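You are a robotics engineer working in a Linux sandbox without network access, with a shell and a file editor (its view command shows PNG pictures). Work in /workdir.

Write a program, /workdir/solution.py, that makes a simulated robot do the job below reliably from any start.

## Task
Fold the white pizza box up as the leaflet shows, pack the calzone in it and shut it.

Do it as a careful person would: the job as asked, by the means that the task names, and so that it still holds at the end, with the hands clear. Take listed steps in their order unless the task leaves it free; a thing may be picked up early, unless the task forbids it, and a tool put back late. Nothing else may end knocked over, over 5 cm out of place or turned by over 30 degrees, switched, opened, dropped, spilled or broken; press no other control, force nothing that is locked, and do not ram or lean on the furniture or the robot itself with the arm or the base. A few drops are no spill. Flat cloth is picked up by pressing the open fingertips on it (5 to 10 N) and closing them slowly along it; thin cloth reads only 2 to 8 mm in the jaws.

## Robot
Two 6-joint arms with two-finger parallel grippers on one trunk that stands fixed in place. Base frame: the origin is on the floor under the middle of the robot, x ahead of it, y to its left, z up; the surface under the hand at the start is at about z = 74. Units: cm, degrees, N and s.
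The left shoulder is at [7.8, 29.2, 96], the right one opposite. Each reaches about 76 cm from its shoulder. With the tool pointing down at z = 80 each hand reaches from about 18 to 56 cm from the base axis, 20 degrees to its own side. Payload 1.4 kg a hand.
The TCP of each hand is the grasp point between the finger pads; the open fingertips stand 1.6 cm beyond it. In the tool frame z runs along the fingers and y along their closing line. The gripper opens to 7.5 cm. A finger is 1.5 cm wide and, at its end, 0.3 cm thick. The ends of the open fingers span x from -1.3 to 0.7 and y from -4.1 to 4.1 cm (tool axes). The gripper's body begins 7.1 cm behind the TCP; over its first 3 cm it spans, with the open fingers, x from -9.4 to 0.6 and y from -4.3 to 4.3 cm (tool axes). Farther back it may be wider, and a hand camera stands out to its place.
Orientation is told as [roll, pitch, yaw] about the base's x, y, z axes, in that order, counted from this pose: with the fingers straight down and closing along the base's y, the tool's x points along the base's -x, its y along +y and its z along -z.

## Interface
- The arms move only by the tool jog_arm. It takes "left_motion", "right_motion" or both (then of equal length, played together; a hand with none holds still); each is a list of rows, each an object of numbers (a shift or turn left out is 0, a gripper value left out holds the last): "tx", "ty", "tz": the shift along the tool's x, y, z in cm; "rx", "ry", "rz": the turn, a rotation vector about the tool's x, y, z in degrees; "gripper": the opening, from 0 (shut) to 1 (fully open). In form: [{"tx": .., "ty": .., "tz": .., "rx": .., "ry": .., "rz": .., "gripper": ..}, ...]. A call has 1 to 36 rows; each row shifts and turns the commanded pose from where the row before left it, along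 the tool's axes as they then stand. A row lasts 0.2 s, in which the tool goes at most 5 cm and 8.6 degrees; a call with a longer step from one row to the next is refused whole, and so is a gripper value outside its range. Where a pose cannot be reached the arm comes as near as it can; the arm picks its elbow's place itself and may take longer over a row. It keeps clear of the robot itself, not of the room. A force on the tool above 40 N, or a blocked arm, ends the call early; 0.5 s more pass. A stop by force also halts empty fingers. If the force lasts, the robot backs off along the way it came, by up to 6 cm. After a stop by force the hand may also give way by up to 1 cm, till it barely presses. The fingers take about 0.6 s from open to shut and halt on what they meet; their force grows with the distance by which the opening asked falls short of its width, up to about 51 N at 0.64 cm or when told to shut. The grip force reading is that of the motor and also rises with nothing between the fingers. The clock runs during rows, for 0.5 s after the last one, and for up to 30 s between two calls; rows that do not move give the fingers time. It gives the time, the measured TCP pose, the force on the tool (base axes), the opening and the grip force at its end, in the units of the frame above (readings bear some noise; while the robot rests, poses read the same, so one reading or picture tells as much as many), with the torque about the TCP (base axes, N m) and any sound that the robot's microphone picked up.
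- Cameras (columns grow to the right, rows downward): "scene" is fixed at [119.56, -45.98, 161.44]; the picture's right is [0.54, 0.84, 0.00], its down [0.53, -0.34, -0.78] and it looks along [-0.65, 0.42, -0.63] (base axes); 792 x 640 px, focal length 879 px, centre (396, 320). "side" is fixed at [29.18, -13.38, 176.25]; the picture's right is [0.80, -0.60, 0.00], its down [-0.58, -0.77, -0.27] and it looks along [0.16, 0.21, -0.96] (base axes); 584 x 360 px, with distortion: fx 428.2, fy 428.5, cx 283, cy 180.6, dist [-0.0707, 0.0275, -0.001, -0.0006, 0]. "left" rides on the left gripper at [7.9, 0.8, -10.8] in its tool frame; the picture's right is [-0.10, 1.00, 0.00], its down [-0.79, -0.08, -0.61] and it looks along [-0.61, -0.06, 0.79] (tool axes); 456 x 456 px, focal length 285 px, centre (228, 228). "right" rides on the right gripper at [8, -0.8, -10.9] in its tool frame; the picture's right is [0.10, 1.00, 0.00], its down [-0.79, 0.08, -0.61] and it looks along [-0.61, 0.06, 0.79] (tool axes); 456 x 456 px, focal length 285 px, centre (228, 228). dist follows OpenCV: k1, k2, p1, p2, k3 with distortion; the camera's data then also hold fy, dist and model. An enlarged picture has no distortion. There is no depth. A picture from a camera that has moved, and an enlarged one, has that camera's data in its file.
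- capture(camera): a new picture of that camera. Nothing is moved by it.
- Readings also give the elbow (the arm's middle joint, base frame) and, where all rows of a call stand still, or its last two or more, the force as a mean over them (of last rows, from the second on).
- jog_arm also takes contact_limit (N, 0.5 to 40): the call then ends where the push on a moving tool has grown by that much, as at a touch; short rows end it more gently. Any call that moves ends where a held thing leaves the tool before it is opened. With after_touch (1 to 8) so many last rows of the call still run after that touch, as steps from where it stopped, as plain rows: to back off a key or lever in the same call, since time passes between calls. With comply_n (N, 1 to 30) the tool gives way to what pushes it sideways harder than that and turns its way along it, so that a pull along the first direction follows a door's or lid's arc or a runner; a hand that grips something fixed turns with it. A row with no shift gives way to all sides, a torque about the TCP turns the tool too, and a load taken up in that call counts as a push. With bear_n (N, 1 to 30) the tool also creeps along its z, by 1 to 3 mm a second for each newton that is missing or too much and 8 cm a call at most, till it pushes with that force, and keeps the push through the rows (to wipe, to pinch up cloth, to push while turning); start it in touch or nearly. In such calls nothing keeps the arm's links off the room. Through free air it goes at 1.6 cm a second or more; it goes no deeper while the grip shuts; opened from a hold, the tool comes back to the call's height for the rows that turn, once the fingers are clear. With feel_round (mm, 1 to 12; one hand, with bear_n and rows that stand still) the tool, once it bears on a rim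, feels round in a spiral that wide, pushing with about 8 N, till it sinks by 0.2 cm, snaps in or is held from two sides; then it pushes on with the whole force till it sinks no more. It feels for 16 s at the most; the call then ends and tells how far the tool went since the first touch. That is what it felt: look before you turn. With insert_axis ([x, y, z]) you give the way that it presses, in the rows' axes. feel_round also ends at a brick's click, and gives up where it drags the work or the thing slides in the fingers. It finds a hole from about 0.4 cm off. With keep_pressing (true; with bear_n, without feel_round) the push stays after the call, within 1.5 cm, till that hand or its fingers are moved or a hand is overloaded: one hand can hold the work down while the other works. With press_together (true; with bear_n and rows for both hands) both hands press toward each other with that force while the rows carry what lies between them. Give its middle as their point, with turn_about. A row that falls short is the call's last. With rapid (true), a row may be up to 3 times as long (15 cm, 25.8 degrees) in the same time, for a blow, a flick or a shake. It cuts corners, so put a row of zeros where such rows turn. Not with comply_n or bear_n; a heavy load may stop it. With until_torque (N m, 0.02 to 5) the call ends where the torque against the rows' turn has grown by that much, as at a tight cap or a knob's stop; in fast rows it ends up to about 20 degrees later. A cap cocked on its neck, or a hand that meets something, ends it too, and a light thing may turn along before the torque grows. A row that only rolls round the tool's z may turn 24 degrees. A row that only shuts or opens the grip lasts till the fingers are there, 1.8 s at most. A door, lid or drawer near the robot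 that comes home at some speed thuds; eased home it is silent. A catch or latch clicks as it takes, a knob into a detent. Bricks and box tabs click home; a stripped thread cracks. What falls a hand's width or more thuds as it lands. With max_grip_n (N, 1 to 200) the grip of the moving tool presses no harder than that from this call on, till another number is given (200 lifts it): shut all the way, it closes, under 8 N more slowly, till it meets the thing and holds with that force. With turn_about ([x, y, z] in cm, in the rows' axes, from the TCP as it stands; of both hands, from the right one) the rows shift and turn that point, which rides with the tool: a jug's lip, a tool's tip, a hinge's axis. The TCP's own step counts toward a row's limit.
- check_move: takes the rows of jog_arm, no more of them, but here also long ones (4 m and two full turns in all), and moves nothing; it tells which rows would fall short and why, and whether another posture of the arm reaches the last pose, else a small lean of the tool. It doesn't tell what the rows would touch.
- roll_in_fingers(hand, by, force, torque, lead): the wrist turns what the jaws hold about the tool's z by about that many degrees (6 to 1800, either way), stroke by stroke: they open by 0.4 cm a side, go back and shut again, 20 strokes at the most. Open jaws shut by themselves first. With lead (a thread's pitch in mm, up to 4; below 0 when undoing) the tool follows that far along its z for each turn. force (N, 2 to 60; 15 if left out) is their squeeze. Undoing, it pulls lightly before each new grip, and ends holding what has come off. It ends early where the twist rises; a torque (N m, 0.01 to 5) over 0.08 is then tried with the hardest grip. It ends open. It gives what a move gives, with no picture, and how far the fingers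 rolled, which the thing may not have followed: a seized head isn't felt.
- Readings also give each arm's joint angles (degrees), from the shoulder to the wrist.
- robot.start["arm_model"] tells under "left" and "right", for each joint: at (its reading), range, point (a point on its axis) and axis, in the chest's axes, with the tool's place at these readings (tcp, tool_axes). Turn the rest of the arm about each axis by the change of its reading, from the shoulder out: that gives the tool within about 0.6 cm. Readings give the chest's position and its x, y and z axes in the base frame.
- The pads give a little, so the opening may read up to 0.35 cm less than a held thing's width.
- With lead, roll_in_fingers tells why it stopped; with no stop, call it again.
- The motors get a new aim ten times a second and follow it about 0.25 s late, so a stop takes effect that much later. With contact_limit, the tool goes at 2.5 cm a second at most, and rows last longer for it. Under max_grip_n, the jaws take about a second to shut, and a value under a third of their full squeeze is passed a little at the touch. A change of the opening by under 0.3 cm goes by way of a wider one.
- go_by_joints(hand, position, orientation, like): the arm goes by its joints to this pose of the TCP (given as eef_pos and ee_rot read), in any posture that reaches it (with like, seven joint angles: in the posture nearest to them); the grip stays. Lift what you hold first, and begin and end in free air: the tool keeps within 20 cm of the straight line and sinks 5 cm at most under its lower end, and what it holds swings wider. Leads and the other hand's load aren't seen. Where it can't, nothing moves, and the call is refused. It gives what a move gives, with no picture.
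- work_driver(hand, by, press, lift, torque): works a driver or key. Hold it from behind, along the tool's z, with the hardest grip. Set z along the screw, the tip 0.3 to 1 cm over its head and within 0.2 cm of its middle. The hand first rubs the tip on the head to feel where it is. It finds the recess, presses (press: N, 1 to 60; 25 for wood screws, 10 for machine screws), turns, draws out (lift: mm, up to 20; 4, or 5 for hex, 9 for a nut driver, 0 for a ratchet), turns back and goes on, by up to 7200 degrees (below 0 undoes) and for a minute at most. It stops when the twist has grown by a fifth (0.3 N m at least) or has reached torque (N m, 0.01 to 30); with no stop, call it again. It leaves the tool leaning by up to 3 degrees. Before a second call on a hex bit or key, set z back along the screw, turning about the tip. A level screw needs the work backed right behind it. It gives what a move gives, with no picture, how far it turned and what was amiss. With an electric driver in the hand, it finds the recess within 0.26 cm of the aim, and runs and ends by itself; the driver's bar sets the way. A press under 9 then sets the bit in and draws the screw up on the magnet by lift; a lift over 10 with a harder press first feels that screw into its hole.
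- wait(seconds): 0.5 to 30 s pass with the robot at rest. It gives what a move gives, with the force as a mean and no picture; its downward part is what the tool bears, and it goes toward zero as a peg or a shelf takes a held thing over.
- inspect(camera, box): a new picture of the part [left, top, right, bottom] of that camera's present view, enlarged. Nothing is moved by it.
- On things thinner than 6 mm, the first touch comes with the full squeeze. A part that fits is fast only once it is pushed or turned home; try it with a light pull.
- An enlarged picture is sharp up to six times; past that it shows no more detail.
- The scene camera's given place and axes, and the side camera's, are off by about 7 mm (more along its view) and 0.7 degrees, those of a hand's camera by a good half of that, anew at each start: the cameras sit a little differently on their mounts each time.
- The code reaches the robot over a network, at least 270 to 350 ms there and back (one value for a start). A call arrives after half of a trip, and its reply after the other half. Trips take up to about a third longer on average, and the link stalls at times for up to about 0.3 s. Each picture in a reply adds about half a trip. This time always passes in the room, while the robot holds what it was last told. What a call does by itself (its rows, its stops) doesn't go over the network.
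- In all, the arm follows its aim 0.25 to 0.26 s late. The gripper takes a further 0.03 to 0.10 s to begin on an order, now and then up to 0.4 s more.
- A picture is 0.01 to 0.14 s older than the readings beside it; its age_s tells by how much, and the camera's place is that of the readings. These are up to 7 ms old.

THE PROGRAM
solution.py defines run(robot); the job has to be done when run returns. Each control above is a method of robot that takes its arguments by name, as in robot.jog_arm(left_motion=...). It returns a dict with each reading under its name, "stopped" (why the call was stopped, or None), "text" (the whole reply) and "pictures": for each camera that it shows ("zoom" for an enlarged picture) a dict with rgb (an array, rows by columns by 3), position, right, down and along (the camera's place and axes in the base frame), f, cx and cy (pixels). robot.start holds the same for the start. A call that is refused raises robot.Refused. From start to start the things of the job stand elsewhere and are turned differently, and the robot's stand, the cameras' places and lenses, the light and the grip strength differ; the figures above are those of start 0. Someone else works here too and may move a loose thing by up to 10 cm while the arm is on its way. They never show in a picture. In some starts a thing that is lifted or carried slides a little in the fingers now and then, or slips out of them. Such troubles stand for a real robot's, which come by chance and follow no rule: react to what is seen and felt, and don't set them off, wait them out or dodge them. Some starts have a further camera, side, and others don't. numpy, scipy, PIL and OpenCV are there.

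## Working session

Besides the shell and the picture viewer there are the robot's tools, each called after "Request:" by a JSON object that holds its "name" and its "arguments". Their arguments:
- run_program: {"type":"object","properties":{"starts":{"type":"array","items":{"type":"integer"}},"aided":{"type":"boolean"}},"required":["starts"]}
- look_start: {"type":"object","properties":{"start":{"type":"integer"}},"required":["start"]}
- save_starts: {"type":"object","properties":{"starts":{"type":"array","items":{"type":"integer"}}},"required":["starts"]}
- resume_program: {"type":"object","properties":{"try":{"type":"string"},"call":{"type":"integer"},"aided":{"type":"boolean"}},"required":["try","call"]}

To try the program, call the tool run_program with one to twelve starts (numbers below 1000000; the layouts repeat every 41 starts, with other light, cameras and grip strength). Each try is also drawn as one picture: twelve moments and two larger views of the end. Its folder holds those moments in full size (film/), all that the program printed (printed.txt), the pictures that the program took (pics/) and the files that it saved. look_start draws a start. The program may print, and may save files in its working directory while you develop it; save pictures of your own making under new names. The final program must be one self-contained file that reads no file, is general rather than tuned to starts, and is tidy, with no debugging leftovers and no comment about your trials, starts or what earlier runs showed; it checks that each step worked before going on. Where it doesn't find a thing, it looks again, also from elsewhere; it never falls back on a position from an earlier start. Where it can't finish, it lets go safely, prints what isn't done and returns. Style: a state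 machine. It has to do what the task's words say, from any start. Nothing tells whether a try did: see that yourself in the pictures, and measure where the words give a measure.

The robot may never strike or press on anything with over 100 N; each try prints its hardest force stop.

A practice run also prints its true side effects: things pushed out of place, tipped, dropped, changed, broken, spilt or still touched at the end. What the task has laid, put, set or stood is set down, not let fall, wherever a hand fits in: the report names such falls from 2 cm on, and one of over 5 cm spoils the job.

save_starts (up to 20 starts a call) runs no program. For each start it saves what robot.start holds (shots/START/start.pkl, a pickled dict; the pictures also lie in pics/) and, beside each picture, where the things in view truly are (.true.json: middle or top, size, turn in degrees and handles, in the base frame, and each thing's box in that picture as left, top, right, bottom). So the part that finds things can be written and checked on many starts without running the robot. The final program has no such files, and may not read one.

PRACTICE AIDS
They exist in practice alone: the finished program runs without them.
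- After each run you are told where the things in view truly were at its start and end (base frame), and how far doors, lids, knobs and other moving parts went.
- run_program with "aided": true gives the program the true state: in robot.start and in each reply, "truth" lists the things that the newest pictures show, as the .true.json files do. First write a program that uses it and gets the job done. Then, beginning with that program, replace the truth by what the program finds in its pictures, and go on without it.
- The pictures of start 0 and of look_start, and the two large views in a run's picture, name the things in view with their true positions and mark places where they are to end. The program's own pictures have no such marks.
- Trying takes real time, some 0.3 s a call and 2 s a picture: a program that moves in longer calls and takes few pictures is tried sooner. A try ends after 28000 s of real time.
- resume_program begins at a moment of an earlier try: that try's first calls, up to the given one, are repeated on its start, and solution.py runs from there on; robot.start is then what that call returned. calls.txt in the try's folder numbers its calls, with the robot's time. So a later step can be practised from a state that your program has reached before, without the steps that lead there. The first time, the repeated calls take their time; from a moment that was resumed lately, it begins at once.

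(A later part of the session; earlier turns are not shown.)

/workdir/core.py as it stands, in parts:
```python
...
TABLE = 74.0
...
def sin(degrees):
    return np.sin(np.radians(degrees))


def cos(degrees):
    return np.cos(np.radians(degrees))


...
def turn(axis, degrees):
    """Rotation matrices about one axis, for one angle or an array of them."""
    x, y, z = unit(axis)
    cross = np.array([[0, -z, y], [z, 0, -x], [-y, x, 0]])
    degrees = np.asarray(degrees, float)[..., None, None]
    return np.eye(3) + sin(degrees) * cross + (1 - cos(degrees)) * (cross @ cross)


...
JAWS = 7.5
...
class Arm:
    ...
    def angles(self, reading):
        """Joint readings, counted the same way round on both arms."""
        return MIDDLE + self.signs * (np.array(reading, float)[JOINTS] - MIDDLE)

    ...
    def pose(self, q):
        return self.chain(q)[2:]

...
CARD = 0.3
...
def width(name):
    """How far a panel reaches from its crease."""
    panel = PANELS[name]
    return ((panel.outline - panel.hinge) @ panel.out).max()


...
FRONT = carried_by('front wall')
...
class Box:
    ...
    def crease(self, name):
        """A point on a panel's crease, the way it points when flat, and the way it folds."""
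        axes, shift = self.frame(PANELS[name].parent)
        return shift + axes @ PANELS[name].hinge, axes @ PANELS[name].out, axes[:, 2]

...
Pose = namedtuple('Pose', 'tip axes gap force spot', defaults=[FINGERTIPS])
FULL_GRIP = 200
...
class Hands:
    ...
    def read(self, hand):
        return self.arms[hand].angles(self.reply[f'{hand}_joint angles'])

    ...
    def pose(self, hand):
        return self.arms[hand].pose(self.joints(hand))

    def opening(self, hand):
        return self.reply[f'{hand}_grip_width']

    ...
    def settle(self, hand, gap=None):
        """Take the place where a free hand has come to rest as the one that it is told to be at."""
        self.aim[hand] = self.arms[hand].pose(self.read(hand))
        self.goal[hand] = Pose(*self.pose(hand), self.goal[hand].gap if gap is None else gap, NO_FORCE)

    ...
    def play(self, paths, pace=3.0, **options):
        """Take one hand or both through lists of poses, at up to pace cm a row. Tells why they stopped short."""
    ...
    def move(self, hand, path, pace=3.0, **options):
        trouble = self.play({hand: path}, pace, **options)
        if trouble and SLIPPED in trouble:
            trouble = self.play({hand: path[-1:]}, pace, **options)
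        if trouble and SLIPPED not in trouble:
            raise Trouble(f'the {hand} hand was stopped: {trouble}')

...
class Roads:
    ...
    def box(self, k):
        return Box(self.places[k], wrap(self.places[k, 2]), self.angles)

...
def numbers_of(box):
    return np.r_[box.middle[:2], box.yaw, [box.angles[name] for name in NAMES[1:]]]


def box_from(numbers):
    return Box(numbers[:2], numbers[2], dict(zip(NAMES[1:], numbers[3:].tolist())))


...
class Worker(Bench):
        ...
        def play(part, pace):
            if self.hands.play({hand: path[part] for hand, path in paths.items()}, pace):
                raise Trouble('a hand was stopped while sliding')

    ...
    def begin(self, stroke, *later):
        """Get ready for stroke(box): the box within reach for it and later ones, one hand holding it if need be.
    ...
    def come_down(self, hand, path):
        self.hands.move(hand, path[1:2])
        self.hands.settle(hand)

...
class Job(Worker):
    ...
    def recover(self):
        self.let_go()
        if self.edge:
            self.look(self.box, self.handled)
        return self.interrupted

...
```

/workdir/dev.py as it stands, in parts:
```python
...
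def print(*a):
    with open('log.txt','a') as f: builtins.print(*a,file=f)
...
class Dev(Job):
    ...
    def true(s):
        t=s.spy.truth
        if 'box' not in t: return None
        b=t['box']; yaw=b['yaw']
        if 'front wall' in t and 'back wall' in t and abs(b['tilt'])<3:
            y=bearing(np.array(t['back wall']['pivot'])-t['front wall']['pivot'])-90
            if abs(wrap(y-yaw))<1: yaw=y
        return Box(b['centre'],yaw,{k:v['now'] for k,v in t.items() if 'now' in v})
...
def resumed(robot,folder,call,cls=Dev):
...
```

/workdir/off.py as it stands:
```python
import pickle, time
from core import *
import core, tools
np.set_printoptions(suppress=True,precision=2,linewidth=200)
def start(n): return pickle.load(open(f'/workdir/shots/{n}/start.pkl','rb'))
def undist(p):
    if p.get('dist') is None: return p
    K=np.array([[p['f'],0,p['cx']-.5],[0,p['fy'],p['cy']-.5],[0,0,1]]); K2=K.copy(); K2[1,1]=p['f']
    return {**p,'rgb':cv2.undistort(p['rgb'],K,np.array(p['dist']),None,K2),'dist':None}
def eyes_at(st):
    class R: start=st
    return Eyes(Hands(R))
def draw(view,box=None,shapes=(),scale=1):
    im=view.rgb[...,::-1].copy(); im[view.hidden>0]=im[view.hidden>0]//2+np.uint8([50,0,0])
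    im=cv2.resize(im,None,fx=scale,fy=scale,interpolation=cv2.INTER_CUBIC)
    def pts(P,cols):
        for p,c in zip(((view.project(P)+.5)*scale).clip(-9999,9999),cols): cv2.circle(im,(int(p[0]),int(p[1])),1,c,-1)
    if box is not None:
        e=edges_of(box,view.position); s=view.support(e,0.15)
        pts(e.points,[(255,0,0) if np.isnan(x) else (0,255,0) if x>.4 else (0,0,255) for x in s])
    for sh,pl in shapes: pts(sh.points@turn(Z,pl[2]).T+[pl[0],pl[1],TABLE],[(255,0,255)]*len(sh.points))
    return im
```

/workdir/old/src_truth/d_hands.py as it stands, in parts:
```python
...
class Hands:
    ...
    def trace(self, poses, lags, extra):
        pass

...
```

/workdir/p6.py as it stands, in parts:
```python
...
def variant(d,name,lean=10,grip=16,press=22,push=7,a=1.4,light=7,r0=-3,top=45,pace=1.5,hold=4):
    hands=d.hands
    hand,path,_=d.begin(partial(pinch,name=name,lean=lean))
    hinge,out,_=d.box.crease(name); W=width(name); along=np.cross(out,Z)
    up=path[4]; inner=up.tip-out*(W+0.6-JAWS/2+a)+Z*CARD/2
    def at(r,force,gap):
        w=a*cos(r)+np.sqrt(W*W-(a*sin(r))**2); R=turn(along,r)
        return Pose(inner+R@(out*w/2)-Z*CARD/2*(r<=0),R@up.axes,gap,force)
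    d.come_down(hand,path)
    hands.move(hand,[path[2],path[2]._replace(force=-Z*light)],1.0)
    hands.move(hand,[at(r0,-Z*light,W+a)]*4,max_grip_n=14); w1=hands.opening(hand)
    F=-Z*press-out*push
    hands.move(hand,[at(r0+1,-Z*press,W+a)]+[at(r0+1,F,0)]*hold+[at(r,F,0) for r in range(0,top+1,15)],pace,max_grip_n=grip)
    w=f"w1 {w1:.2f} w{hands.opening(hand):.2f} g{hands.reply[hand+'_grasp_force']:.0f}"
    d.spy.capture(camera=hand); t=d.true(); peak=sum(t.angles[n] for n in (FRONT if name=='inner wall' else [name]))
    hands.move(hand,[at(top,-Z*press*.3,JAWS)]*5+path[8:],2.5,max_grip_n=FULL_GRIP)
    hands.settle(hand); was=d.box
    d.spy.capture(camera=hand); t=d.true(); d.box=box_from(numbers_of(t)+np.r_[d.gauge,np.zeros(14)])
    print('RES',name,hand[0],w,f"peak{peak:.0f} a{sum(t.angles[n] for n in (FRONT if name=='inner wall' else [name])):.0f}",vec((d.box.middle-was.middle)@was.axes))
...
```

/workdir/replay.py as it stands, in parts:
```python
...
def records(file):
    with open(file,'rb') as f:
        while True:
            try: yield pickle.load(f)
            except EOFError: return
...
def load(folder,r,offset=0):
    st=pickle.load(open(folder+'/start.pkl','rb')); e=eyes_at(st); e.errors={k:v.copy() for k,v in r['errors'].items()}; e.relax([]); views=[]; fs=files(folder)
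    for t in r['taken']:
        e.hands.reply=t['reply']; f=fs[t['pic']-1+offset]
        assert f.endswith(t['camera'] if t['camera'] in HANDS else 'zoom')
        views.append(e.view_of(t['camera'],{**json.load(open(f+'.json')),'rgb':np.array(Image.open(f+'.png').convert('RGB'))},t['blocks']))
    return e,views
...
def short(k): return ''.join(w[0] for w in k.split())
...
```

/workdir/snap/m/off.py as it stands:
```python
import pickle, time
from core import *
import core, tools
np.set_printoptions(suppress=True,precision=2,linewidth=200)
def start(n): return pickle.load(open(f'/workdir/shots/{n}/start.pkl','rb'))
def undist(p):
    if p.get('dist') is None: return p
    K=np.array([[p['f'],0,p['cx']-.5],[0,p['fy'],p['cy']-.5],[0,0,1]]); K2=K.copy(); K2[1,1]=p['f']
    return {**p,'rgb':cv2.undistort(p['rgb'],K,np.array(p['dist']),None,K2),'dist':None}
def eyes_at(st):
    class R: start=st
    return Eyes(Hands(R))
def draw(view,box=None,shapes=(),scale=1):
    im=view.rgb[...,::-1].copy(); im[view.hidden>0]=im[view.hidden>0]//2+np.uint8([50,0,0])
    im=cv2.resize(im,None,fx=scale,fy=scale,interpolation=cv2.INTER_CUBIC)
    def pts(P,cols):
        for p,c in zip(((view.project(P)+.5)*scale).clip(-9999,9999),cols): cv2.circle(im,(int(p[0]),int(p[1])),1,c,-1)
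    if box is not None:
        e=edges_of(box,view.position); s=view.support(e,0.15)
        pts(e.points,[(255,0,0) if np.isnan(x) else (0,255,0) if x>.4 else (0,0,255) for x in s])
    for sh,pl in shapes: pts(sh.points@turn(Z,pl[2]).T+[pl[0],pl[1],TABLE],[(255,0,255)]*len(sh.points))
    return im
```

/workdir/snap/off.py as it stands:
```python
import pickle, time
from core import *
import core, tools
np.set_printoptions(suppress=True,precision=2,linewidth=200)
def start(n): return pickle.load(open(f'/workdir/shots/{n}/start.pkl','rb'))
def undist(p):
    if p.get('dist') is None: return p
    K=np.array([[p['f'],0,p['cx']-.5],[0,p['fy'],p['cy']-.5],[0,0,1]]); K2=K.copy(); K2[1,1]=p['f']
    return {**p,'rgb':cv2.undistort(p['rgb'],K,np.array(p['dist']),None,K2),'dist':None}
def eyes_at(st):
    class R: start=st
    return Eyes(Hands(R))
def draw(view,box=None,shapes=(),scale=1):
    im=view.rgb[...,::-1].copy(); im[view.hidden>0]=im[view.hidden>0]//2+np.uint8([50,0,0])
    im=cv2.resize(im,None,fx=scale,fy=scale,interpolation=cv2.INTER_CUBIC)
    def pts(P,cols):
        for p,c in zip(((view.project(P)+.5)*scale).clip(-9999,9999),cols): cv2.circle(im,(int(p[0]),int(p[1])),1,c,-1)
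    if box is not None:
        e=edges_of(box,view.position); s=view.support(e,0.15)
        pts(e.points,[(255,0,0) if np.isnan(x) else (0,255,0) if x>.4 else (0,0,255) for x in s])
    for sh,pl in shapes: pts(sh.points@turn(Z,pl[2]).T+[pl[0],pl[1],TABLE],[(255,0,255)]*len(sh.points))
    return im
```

```bash
cd /workdir; cat > p5.py <<'E'
import sys; sys.path.insert(0,'/workdir')
from dev import *
def variant(d,name,lean=10,grip=16,press=22,push=7,a=1.4,light=7,r0=-3,R_=(0,5,10,15,22,30,40)):
    hands=d.hands
    hand,path,_=d.begin(partial(pinch,name=name,lean=lean))
    hinge,out,_=d.box.crease(name); W=width(name); along=np.cross(out,Z)
    up=path[4]; inner=up.tip-out*(W+0.6-JAWS/2+a)+Z*CARD/2
    def at(r,force,gap):
        w=a*cos(r)+np.sqrt(W*W-(a*sin(r))**2); R=turn(along,r)
        return Pose(inner+R@(out*w/2)-Z*CARD/2*(r<=0),R@up.axes,gap,force)
    d.come_down(hand,path)
    hands.move(hand,[path[2],path[2]._replace(force=-Z*light)],1.0)
    F=-Z*press-out*push
    line=f'RES {name} {hand[0]} W{W} grip{grip} press{press} push{push} lean{lean}'
    for p,r in [([at(r0,-Z*light,W+a)]*4,r0),([at(r0,F,W+a)]+[at(r0,F,0)]*4,r0)]+[([at(r,F,0)],r) for r in R_]:
        e=hands.play({hand:p},1.5,max_grip_n=grip)
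        d.spy.capture(camera=hand); t=d.true(); tip,ax=hands.pose(hand); w=hands.opening(hand); y=ax[:,1]*np.sign(ax[:,1]@out)
        th=t.crease(name)[0]; fing=' '.join(f"({(tip+s*y*w/2-th)@out:.2f},{(tip+s*y*w/2)[2]-TABLE:.2f})" for s in (-1,1))
        line+=f"\nRES    r{r} real{np.degrees(np.arcsin(y[2])):.0f} w{w:.2f} g{hands.reply[hand+'_grasp_force']:.0f} a{sum(t.angles[n] for n in (FRONT if name=='inner wall' else [name])):.0f} {fing} b{(th-hinge)@out:.2f} {e or ''}"[:110]
        if w<3.3: break
    print(line)
    hands.play({hand:[p[0]._replace(force=-Z*5,gap=JAWS)]*5+path[8:]},2.5,max_grip_n=FULL_GRIP)
    hands.settle(hand)
    d.spy.capture(camera=hand); t=d.true(); d.box=box_from(numbers_of(t)+np.r_[d.gauge,np.zeros(14)]); print('RES  ->',f'{t.angles[name]:.0f}')
def trial(robot,folder,call,todo):
    d,state=resumed(robot,folder,call)
    d.arrange=lambda rate:None
    try:
        for name,k in todo:
            try: variant(d,name,**k)
            except Trouble as e: print('RES',e); d.recover()
    except Exception: print(traceback.format_exc())
E
cat > solution.py <<'E'
import sys; sys.path.insert(0,'/workdir')
from p5 import *
def run(robot): trial(robot,'104_start262',41,[('left lid wing',dict(grip=20)),('right side',dict(grip=20)),('inner wall',dict(grip=20,lean=20))])
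E
```

```text
(no output)
```

Request:
{"name": "resume_program", "arguments": {"try": "104_start262", "call": 41, "aided": true}}

```text
start 262: the program ran to its end; ended at 203 s after 55 calls; force stops 0; side effects: none; picture: runs/111_start262/film.png
truly, at the start (base frame, cm): white pizza box middle [35.1, 16.4, 74.1], turned -17.0 degrees; calzone middle [54.6, -19.5, 76.7], turned 132.0 degrees; white pizza box inside top [35.2, 16.6, 74.3], turned -17.0 degrees; white pizza box back wall middle [38.6, 27.7, 74.1], turned to -0.0 degrees (shut 90.0, open 0.0); white pizza box left side middle [24.3, 19.8, 74.1], turned to 0.0 degrees (shut 90.0, open 0.0); white pizza box left back ear middle [27.8, 31.0, 74.1], turned to 0.0 degrees (shut 90.0, open 0.0); white pizza box right side middle [45.9, 13.1, 74.1], turned to 0.0 degrees (shut 90.0, open 0.0); white pizza box front wall middle [31.6, 5.1, 74.1], turned to -0.0 degrees (shut 90.0, open 0.0); white pizza box right back ear middle [49.4, 24.3, 74.1], turned to 0.0 degrees (shut 90.0, open 0.0); white pizza box left front ear middle [20.8, 8.5, 74.1], turned to -0.0 degrees (shut 90.0, open 0.0); white pizza box wall top middle [30.7, 2.3, 74.1], turned to -0.0 degrees (shut 90.0, open 0.0); white pizza box lid middle [42.0, 38.5, 74.1], turned to 0.0 degrees (shut 90.0, open 0.0); white pizza box left lid wing middle [32.2, 41.9, 74.1], turned to 0.0 degrees (shut 90.0, open 0.0); white pizza box right front ear middle [42.4, 1.8, 74.1], turned to -0.0 degrees (shut 90.0, open 0.0); white pizza box inner wall middle [29.8, -0.5, 74.1], turned to -0.0 degrees (shut 90.0, open 0.0); white pizza box right lid wing middle [51.9, 35.8, 74.1], turned to 0.0 degrees (shut 90.0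, open 0.0)
truly, at the end (base frame, cm): white pizza box middle [34.9, 18.8, 74.2], turned -23.0 degrees; calzone middle [54.6, -19.5, 76.7], turned 132.0 degrees; white pizza box inside top [35.0, 18.9, 74.3], turned -23.0 degrees; white pizza box inner wall middle [28.0, 2.4, 74.2], turned to 1.4 degrees (shut 90.0, open 0.0); white pizza box wall top middle [29.1, 5.1, 74.2], turned to -1.1 degrees (shut 90.0, open 0.0); white pizza box front wall middle [30.3, 7.9, 74.2], turned to -0.3 degrees (shut 90.0, open 0.0); white pizza box right front ear middle [40.7, 3.6, 74.2], turned to 0.2 degrees (shut 90.0, open 0.0); white pizza box left front ear middle [19.9, 12.4, 74.2], turned to 0.0 degrees (shut 90.0, open 0.0); white pizza box right side middle [45.3, 14.4, 74.2], turned to 0.0 degrees (shut 90.0, open 0.0); white pizza box left side middle [24.5, 23.2, 74.2], turned to 0.1 degrees (shut 90.0, open 0.0); serving board middle [54.6, -19.4, 74.6], turned 42.0 degrees; white pizza box back wall middle [39.5, 29.7, 74.1], turned to 0.1 degrees (shut 90.0, open 0.0); white pizza box right back ear middle [49.9, 25.2, 74.2], turned to 0.1 degrees (shut 90.0, open 0.0); white pizza box left back ear middle [29.1, 34.0, 74.2], turned to 0.1 degrees (shut 90.0, open 0.0); pizza box leaflet middle [68.9, 15.8, 87.3], turned -98.0 degrees
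truly, parts that move: white pizza box back wall turns from 90 (shut) to 0 (open) degrees: -0 at the start, -0.1 to 0.1 on the way, 0.1 at the end; white pizza box left side turns from 90 (shut) to 0 (open) degrees: 0 at the start, 0 to 0.1 on the way, 0.1 at the end; white pizza box left back ear turns from 90 (shut) to 0 (open) degrees: 0 at the start, 0 to 0.1 on the way, 0.1 at the end; white pizza box right side turns from 90 (shut) to 0 (open) degrees: 0 at the start, 0 to 2.3 on the way, 0 at the end; white pizza box front wall turns from 90 (shut) to 0 (open) degrees: -0 at the start, -0.4 to 0.1 on the way, -0.3 at the end; white pizza box right back ear turns from 90 (shut) to 0 (open) degrees: 0 at the start, 0 to 0.1 on the way, 0.1 at the end; white pizza box left front ear turns from 90 (shut) to 0 (open) degrees: -0 at the start, -0 to -0 on the way, 0 at the end; white pizza box wall top turns from 90 (shut) to 0 (open) degrees: -0 at the start, -1.1 to 4.2 on the way, -1.1 at the end
```

```bash
cd /workdir; grep -h "RES\|Error" runs/111_*/log.txt
```

```text
RES left lid wing l W4.540000000000001 grip20 press22 push7 lean10
RES    r-3 real-2 w6.10 g2 a0 (-1.59,0.42) (4.51,0.19) b0.40 
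RES    r-3 real-2 w5.59 g17 a0 (-1.35,0.28) (4.23,0.04) b0.30 
RES    r0 real-0 w5.58 g16 a3 (-1.19,0.26) (4.39,0.24) b0.18 
RES    r5 real5 w5.17 g15 a9 (-0.95,0.32) (4.20,0.75) b0.05 
RES    r10 real10 w4.61 g14 a15 (-0.60,0.29) (3.93,1.11) b0.18 
RES    r15 real15 w3.83 g0 a2 (0.13,0.32) (3.83,1.31) b-0.33 
RES    r22 real19 w1.05 g0 a2 (-0.23,0.38) (0.76,0.72) b-0.15 
RES  -> 2
RES right side r W5.33 grip20 press22 push7 lean10
RES    r-3 real-3 w6.70 g0 a0 (-1.17,0.39) (5.53,0.08) b0.01 
RES    r-3 real-3 w3.93 g16 a0 (0.66,0.17) (4.58,-0.07) b-0.09 
RES    r0 real-1 w3.86 g17 a2 (0.81,0.21) (4.67,0.12) b-0.22 
RES    r5 real3 w2.18 g0 a0 (0.97,0.25) (3.15,0.36) b-0.57 
RES  -> 0
RES inner wall l W5.58 grip20 press22 push7 lean20
RES    r-3 real-2 w7.38 g0 a0 (-1.42,0.24) (5.95,-0.04) b0.22 
RES    r-3 real-3 w5.59 g17 a0 (-0.82,0.02) (4.77,-0.23) b0.41 
RES    r0 real-0 w5.59 g16 a3 (-0.86,0.02) (4.73,-0.03) b0.41 
RES    r5 real5 w4.88 g15 a9 (-0.15,0.13) (4.71,0.54) b-0.13 
RES    r10 real8 w4.33 g12 a12 (0.45,0.26) (4.73,0.88) b-1.17 
RES    r15 real14 w3.93 g16 a18 (0.78,0.49) (4.59,1.41) b-1.17 
RES    r22 real19 w2.01 g0 a-0 (0.76,0.29) (2.66,0.94) b-1.27 
RES  -> 1
```

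```bash
cd /workdir; python3 - <<'E'
s=open('p6.py').read()
a=s.index('def variant'); b=s.index('    w=f"w1')
s=s[:a]+'''def variant(d,name,lean=10,grip=24,press=20,push=4,first=6.7,last=-0.7,R_=(-2,1,7,14,22,32,45),pace=1.0):
    hands=d.hands
    hand,path,_=d.begin(partial(pinch,name=name,lean=lean))
    hinge,out,_=d.box.crease(name); W=width(name); along=np.cross(out,Z); top=R_[-1]
    up=path[4]; root=up.tip-out*(W+0.6-JAWS/2)
    def at(r,force,gap):
        w=max(gap+.25,W); h=w*sin(max(r,0)); R=turn(along,r)
        return Pose(root+out*(np.sqrt(W*W-h*h)-w/2*cos(r))+Z*h/2,R@up.axes,gap,force)
    d.come_down(hand,path)
    hands.move(hand,[path[2],path[3],path[3]],1.0); w1=0
    F=-Z*press-out*push; P=[at(r,F,g) for r,g in zip(R_,np.linspace(first,W+last,len(R_)))]
    hands.move(hand,P[:1]*3+P,pace,max_grip_n=grip)
'''+s[b:].replace('at(top,-Z*press*.3,JAWS)','P[-1]._replace(force=-Z*5,gap=JAWS)')
open('p6.py','w').write(s)
E
cat > solution.py <<'E'
import sys; sys.path.insert(0,'/workdir')
from p6 import *
def run(robot): trial(robot,'104_start262',41)
E
printf 'push=4\n' > todo.txt
```

```text
(no output)
```

Request:
{"name": "resume_program", "arguments": {"try": "104_start262", "call": 41, "aided": true}}

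```text
start 262: the program ran to its end; ended at 193 s after 36 calls; force stops 1, the hardest at 40 N; side effects: none; picture: runs/112_start262/film.png
truly, at the start (base frame, cm): white pizza box middle [35.1, 16.4, 74.1], turned -17.0 degrees; calzone middle [54.6, -19.5, 76.7], turned 132.0 degrees; white pizza box inside top [35.2, 16.6, 74.3], turned -17.0 degrees; white pizza box back wall middle [38.6, 27.7, 74.1], turned to -0.0 degrees (shut 90.0, open 0.0); white pizza box left side middle [24.3, 19.8, 74.1], turned to 0.0 degrees (shut 90.0, open 0.0); white pizza box left back ear middle [27.8, 31.0, 74.1], turned to 0.0 degrees (shut 90.0, open 0.0); white pizza box right side middle [45.9, 13.1, 74.1], turned to 0.0 degrees (shut 90.0, open 0.0); white pizza box front wall middle [31.6, 5.1, 74.1], turned to -0.0 degrees (shut 90.0, open 0.0); white pizza box right back ear middle [49.4, 24.3, 74.1], turned to 0.0 degrees (shut 90.0, open 0.0); white pizza box left front ear middle [20.8, 8.5, 74.1], turned to -0.0 degrees (shut 90.0, open 0.0); white pizza box wall top middle [30.7, 2.3, 74.1], turned to -0.0 degrees (shut 90.0, open 0.0); white pizza box lid middle [42.0, 38.5, 74.1], turned to 0.0 degrees (shut 90.0, open 0.0); white pizza box left lid wing middle [32.2, 41.9, 74.1], turned to 0.0 degrees (shut 90.0, open 0.0); white pizza box right front ear middle [42.4, 1.8, 74.1], turned to -0.0 degrees (shut 90.0, open 0.0); white pizza box inner wall middle [29.8, -0.5, 74.1], turned to -0.0 degrees (shut 90.0, open 0.0); white pizza box right lid wing middle [51.9, 35.8, 74.1], turned to 0.0 degrees (shut 90.0, open 0.0)
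truly, at the end (base frame, cm): white pizza box middle [35.1, 16.5, 74.2], turned -17.0 degrees; calzone middle [54.6, -19.5, 76.7], turned 132.0 degrees; white pizza box inside top [35.2, 16.6, 74.3], turned -17.0 degrees; white pizza box left lid wing middle [32.3, 41.9, 74.3], turned to 5.5 degrees (shut 90.0, open 0.0); white pizza box right side middle [45.9, 13.1, 74.2], turned to 0.8 degrees (shut 90.0, open 0.0); white pizza box right front ear middle [42.4, 1.9, 74.2], turned to 0.2 degrees (shut 90.0, open 0.0); white pizza box lid middle [42.0, 38.6, 74.1], turned to 0.1 degrees (shut 90.0, open 0.0); white pizza box left back ear middle [27.8, 31.0, 74.2], turned to -0.0 degrees (shut 90.0, open 0.0); white pizza box front wall middle [31.6, 5.2, 74.2], turned to 0.0 degrees (shut 90.0, open 0.0); white pizza box wall top middle [30.7, 2.3, 74.2], turned to 0.7 degrees (shut 90.0, open 0.0); white pizza box lid flap middle [45.2, 48.9, 74.4], turned to 7.3 degrees (shut 90.0, open 0.0); white pizza box inner wall middle [29.9, -0.5, 74.2], turned to -0.3 degrees (shut 90.0, open 0.0); white pizza box back wall middle [38.6, 27.8, 74.2], turned to -0.1 degrees (shut 90.0, open 0.0); white pizza box right back ear middle [49.4, 24.3, 74.2], turned to -0.0 degrees (shut 90.0, open 0.0); white pizza box right lid wing middle [51.9, 35.8, 74.2], turned to 0.3 degrees (shut 90.0, open 0.0); white pizza box left side middle [24.3, 19.8, 74.2], turned to 0.1 degrees (shut 90.0, open 0.0)
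truly, parts that move: white pizza box back wall turns from 90 (shut) to 0 (open) degrees: -0 at the start, -0.1 to -0 on the way, -0.1 at the end; white pizza box left side turns from 90 (shut) to 0 (open) degrees: 0 at the start, 0 to 0.1 on the way, 0.1 at the end; white pizza box left back ear turns from 90 (shut) to 0 (open) degrees: 0 at the start, 0 to 0 on the way, -0 at the end; white pizza box right side turns from 90 (shut) to 0 (open) degrees: 0 at the start, 0 to 0.8 on the way, 0.8 at the end; white pizza box front wall turns from 90 (shut) to 0 (open) degrees: -0 at the start, -0.1 to 0.2 on the way, 0 at the end; white pizza box right back ear turns from 90 (shut) to 0 (open) degrees: 0 at the start, 0 to 0 on the way, -0 at the end; white pizza box left front ear turns from 90 (shut) to 0 (open) degrees: -0 at the start, -0 to -0 on the way, 0 at the end; white pizza box wall top turns from 90 (shut) to 0 (open) degrees: -0 at the start, -0 to 0.7 on the way, 0.7 at the end
```

```bash
cd /workdir; grep -h "RES\|Error\|!!" runs/112_*/log.txt | grep -v "head pan, tilt: [^']*'\]$"
```

```text
RES push=4
RES inner wall l w1 0.00 w4.79 g0 peak0 a0 (0.0 -0.3 0.0)
  !! 56 ['stopped in row 9 (right hand): the force on the tool passed its limit at 40 N (the readings are from after the stop); the commanded pose is now the measured one']
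RES the right hand was stopped: stopped in row 9 (right hand): the force on the tool passed its limit at 40 N (the readings are from after the stop); the commanded pose is now the measured one
RES lid flap l w1 0.00 w3.66 g0 peak7 a7 (0.1 -0.0 0.0)
RES left lid wing l w1 0.00 w3.76 g0 peak6 a6 (-0.1 0.2 0.0)
```

```bash
cd /workdir; cat > t62.py <<'E'
from replay import *
import re
rows=[]
for folder in sorted(glob.glob('runs/095_*')+glob.glob('runs/104_*')):
    tr=[l.split() for l in open(folder+'/trace.txt') if ' break_crease ' in l]; calls={int(l[0]):l[2] for l in tr}
    rs=[r for r in records(folder+'/views.pkl') if 'call' in r and r['kind'] in('aim','look')]
    st=pickle.load(open(folder+'/start.pkl','rb')); e=eyes_at(st)
    for a,b in zip(rs,rs[1:]):
        if a['kind']=='aim' and b['kind']=='look' and a['call']+1 in calls and len(b['loose'])==1 and a['true'] is not None:
            name=b['loose'][0]; hand={'l':'left','r':'right'}[calls[a['call']+1]]
            ang=lambda r:sum(box_from(r['true']).angles[n] for n in (FRONT if name=='inner wall' else [name]))
            if ang(a)>1.5: continue
            arm=e.arms[hand]; tip,ax=arm.pose(arm.angles(a['taken'][-1]['reply'][hand+'_joint angles']))
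            rows.append((folder[5:8],folder[-3:],short(name)[-2:] if 'wing' in name else short(name)[-1],hand[0],round(np.degrees(np.arcsin(ax[2,0]))/10)*10,round(ang(b))))
for run in('095','104'):
    for t in sorted({r[4] for r in rows}):
        x=[r for r in rows if r[0]==run and r[4]==t]
        if x: print(run,t,f'ok {sum(r[5]>=3 for r in x)}/{len(x)}',' '.join(f"{r[2]}{r[5]}"+'*'*(r[1]=='262') for r in x))
E
python3 t62.py
```

```text
095 -40 ok 2/2 w9 w13
095 -30 ok 3/6 w0 s8 lw0 w15 s16 lw0
095 -20 ok 4/4 w15 lw26 w13 w15
095 -10 ok 18/19 w16 s10 s8 f16 lw18 s19 f16 lw17 w13 s15 f26 w14 s14 w7 s10 f13 lw0 s19 w16
095 0 ok 26/30 s11 s11 f16 f20 lw12 s10 lw22 lw19 lw1 lw1 s8 lw19 s12 lw15 s15 f24 lw6 w1* w1* w10* s17 lw14 lw22 s14 f15 lw12 s11 s7 f13 lw16
095 10 ok 11/12 lw14 lw7 lw10 s5 s6 f12 lw18 lw5 s4* lw0 lw14 lw4
095 20 ok 0/3 lw0 s0 s0*
104 -40 ok 4/6 w0 w10 lw6 w0 w9 f6
104 -30 ok 7/10 s4 s9 w14 s0 s2 s6 lw3 w13 w1 w13
104 -20 ok 3/4 w10 w1 f19 w11
104 -10 ok 8/10 s15 f17 w1 w2 w10 lw18 lw22 w9 s6 f16
104 0 ok 31/38 w0* w0* w3* s14 s14 f20 lw18 s9 lw19 lw5 s11 s5 f8 lw1 lw16 s16 f17 lw10 lw8 lw5 lw17 s0 s17 s18 f20 lw1 lw28 w7 s13 f12 lw0 lw1 lw6 s12 s14 f15 lw15 lw10
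104 10 ok 12/13 lw7 lw0 lw24 s13 f10 s13 lw4 s11 lw6 s12 lw11 s11 lw8
```

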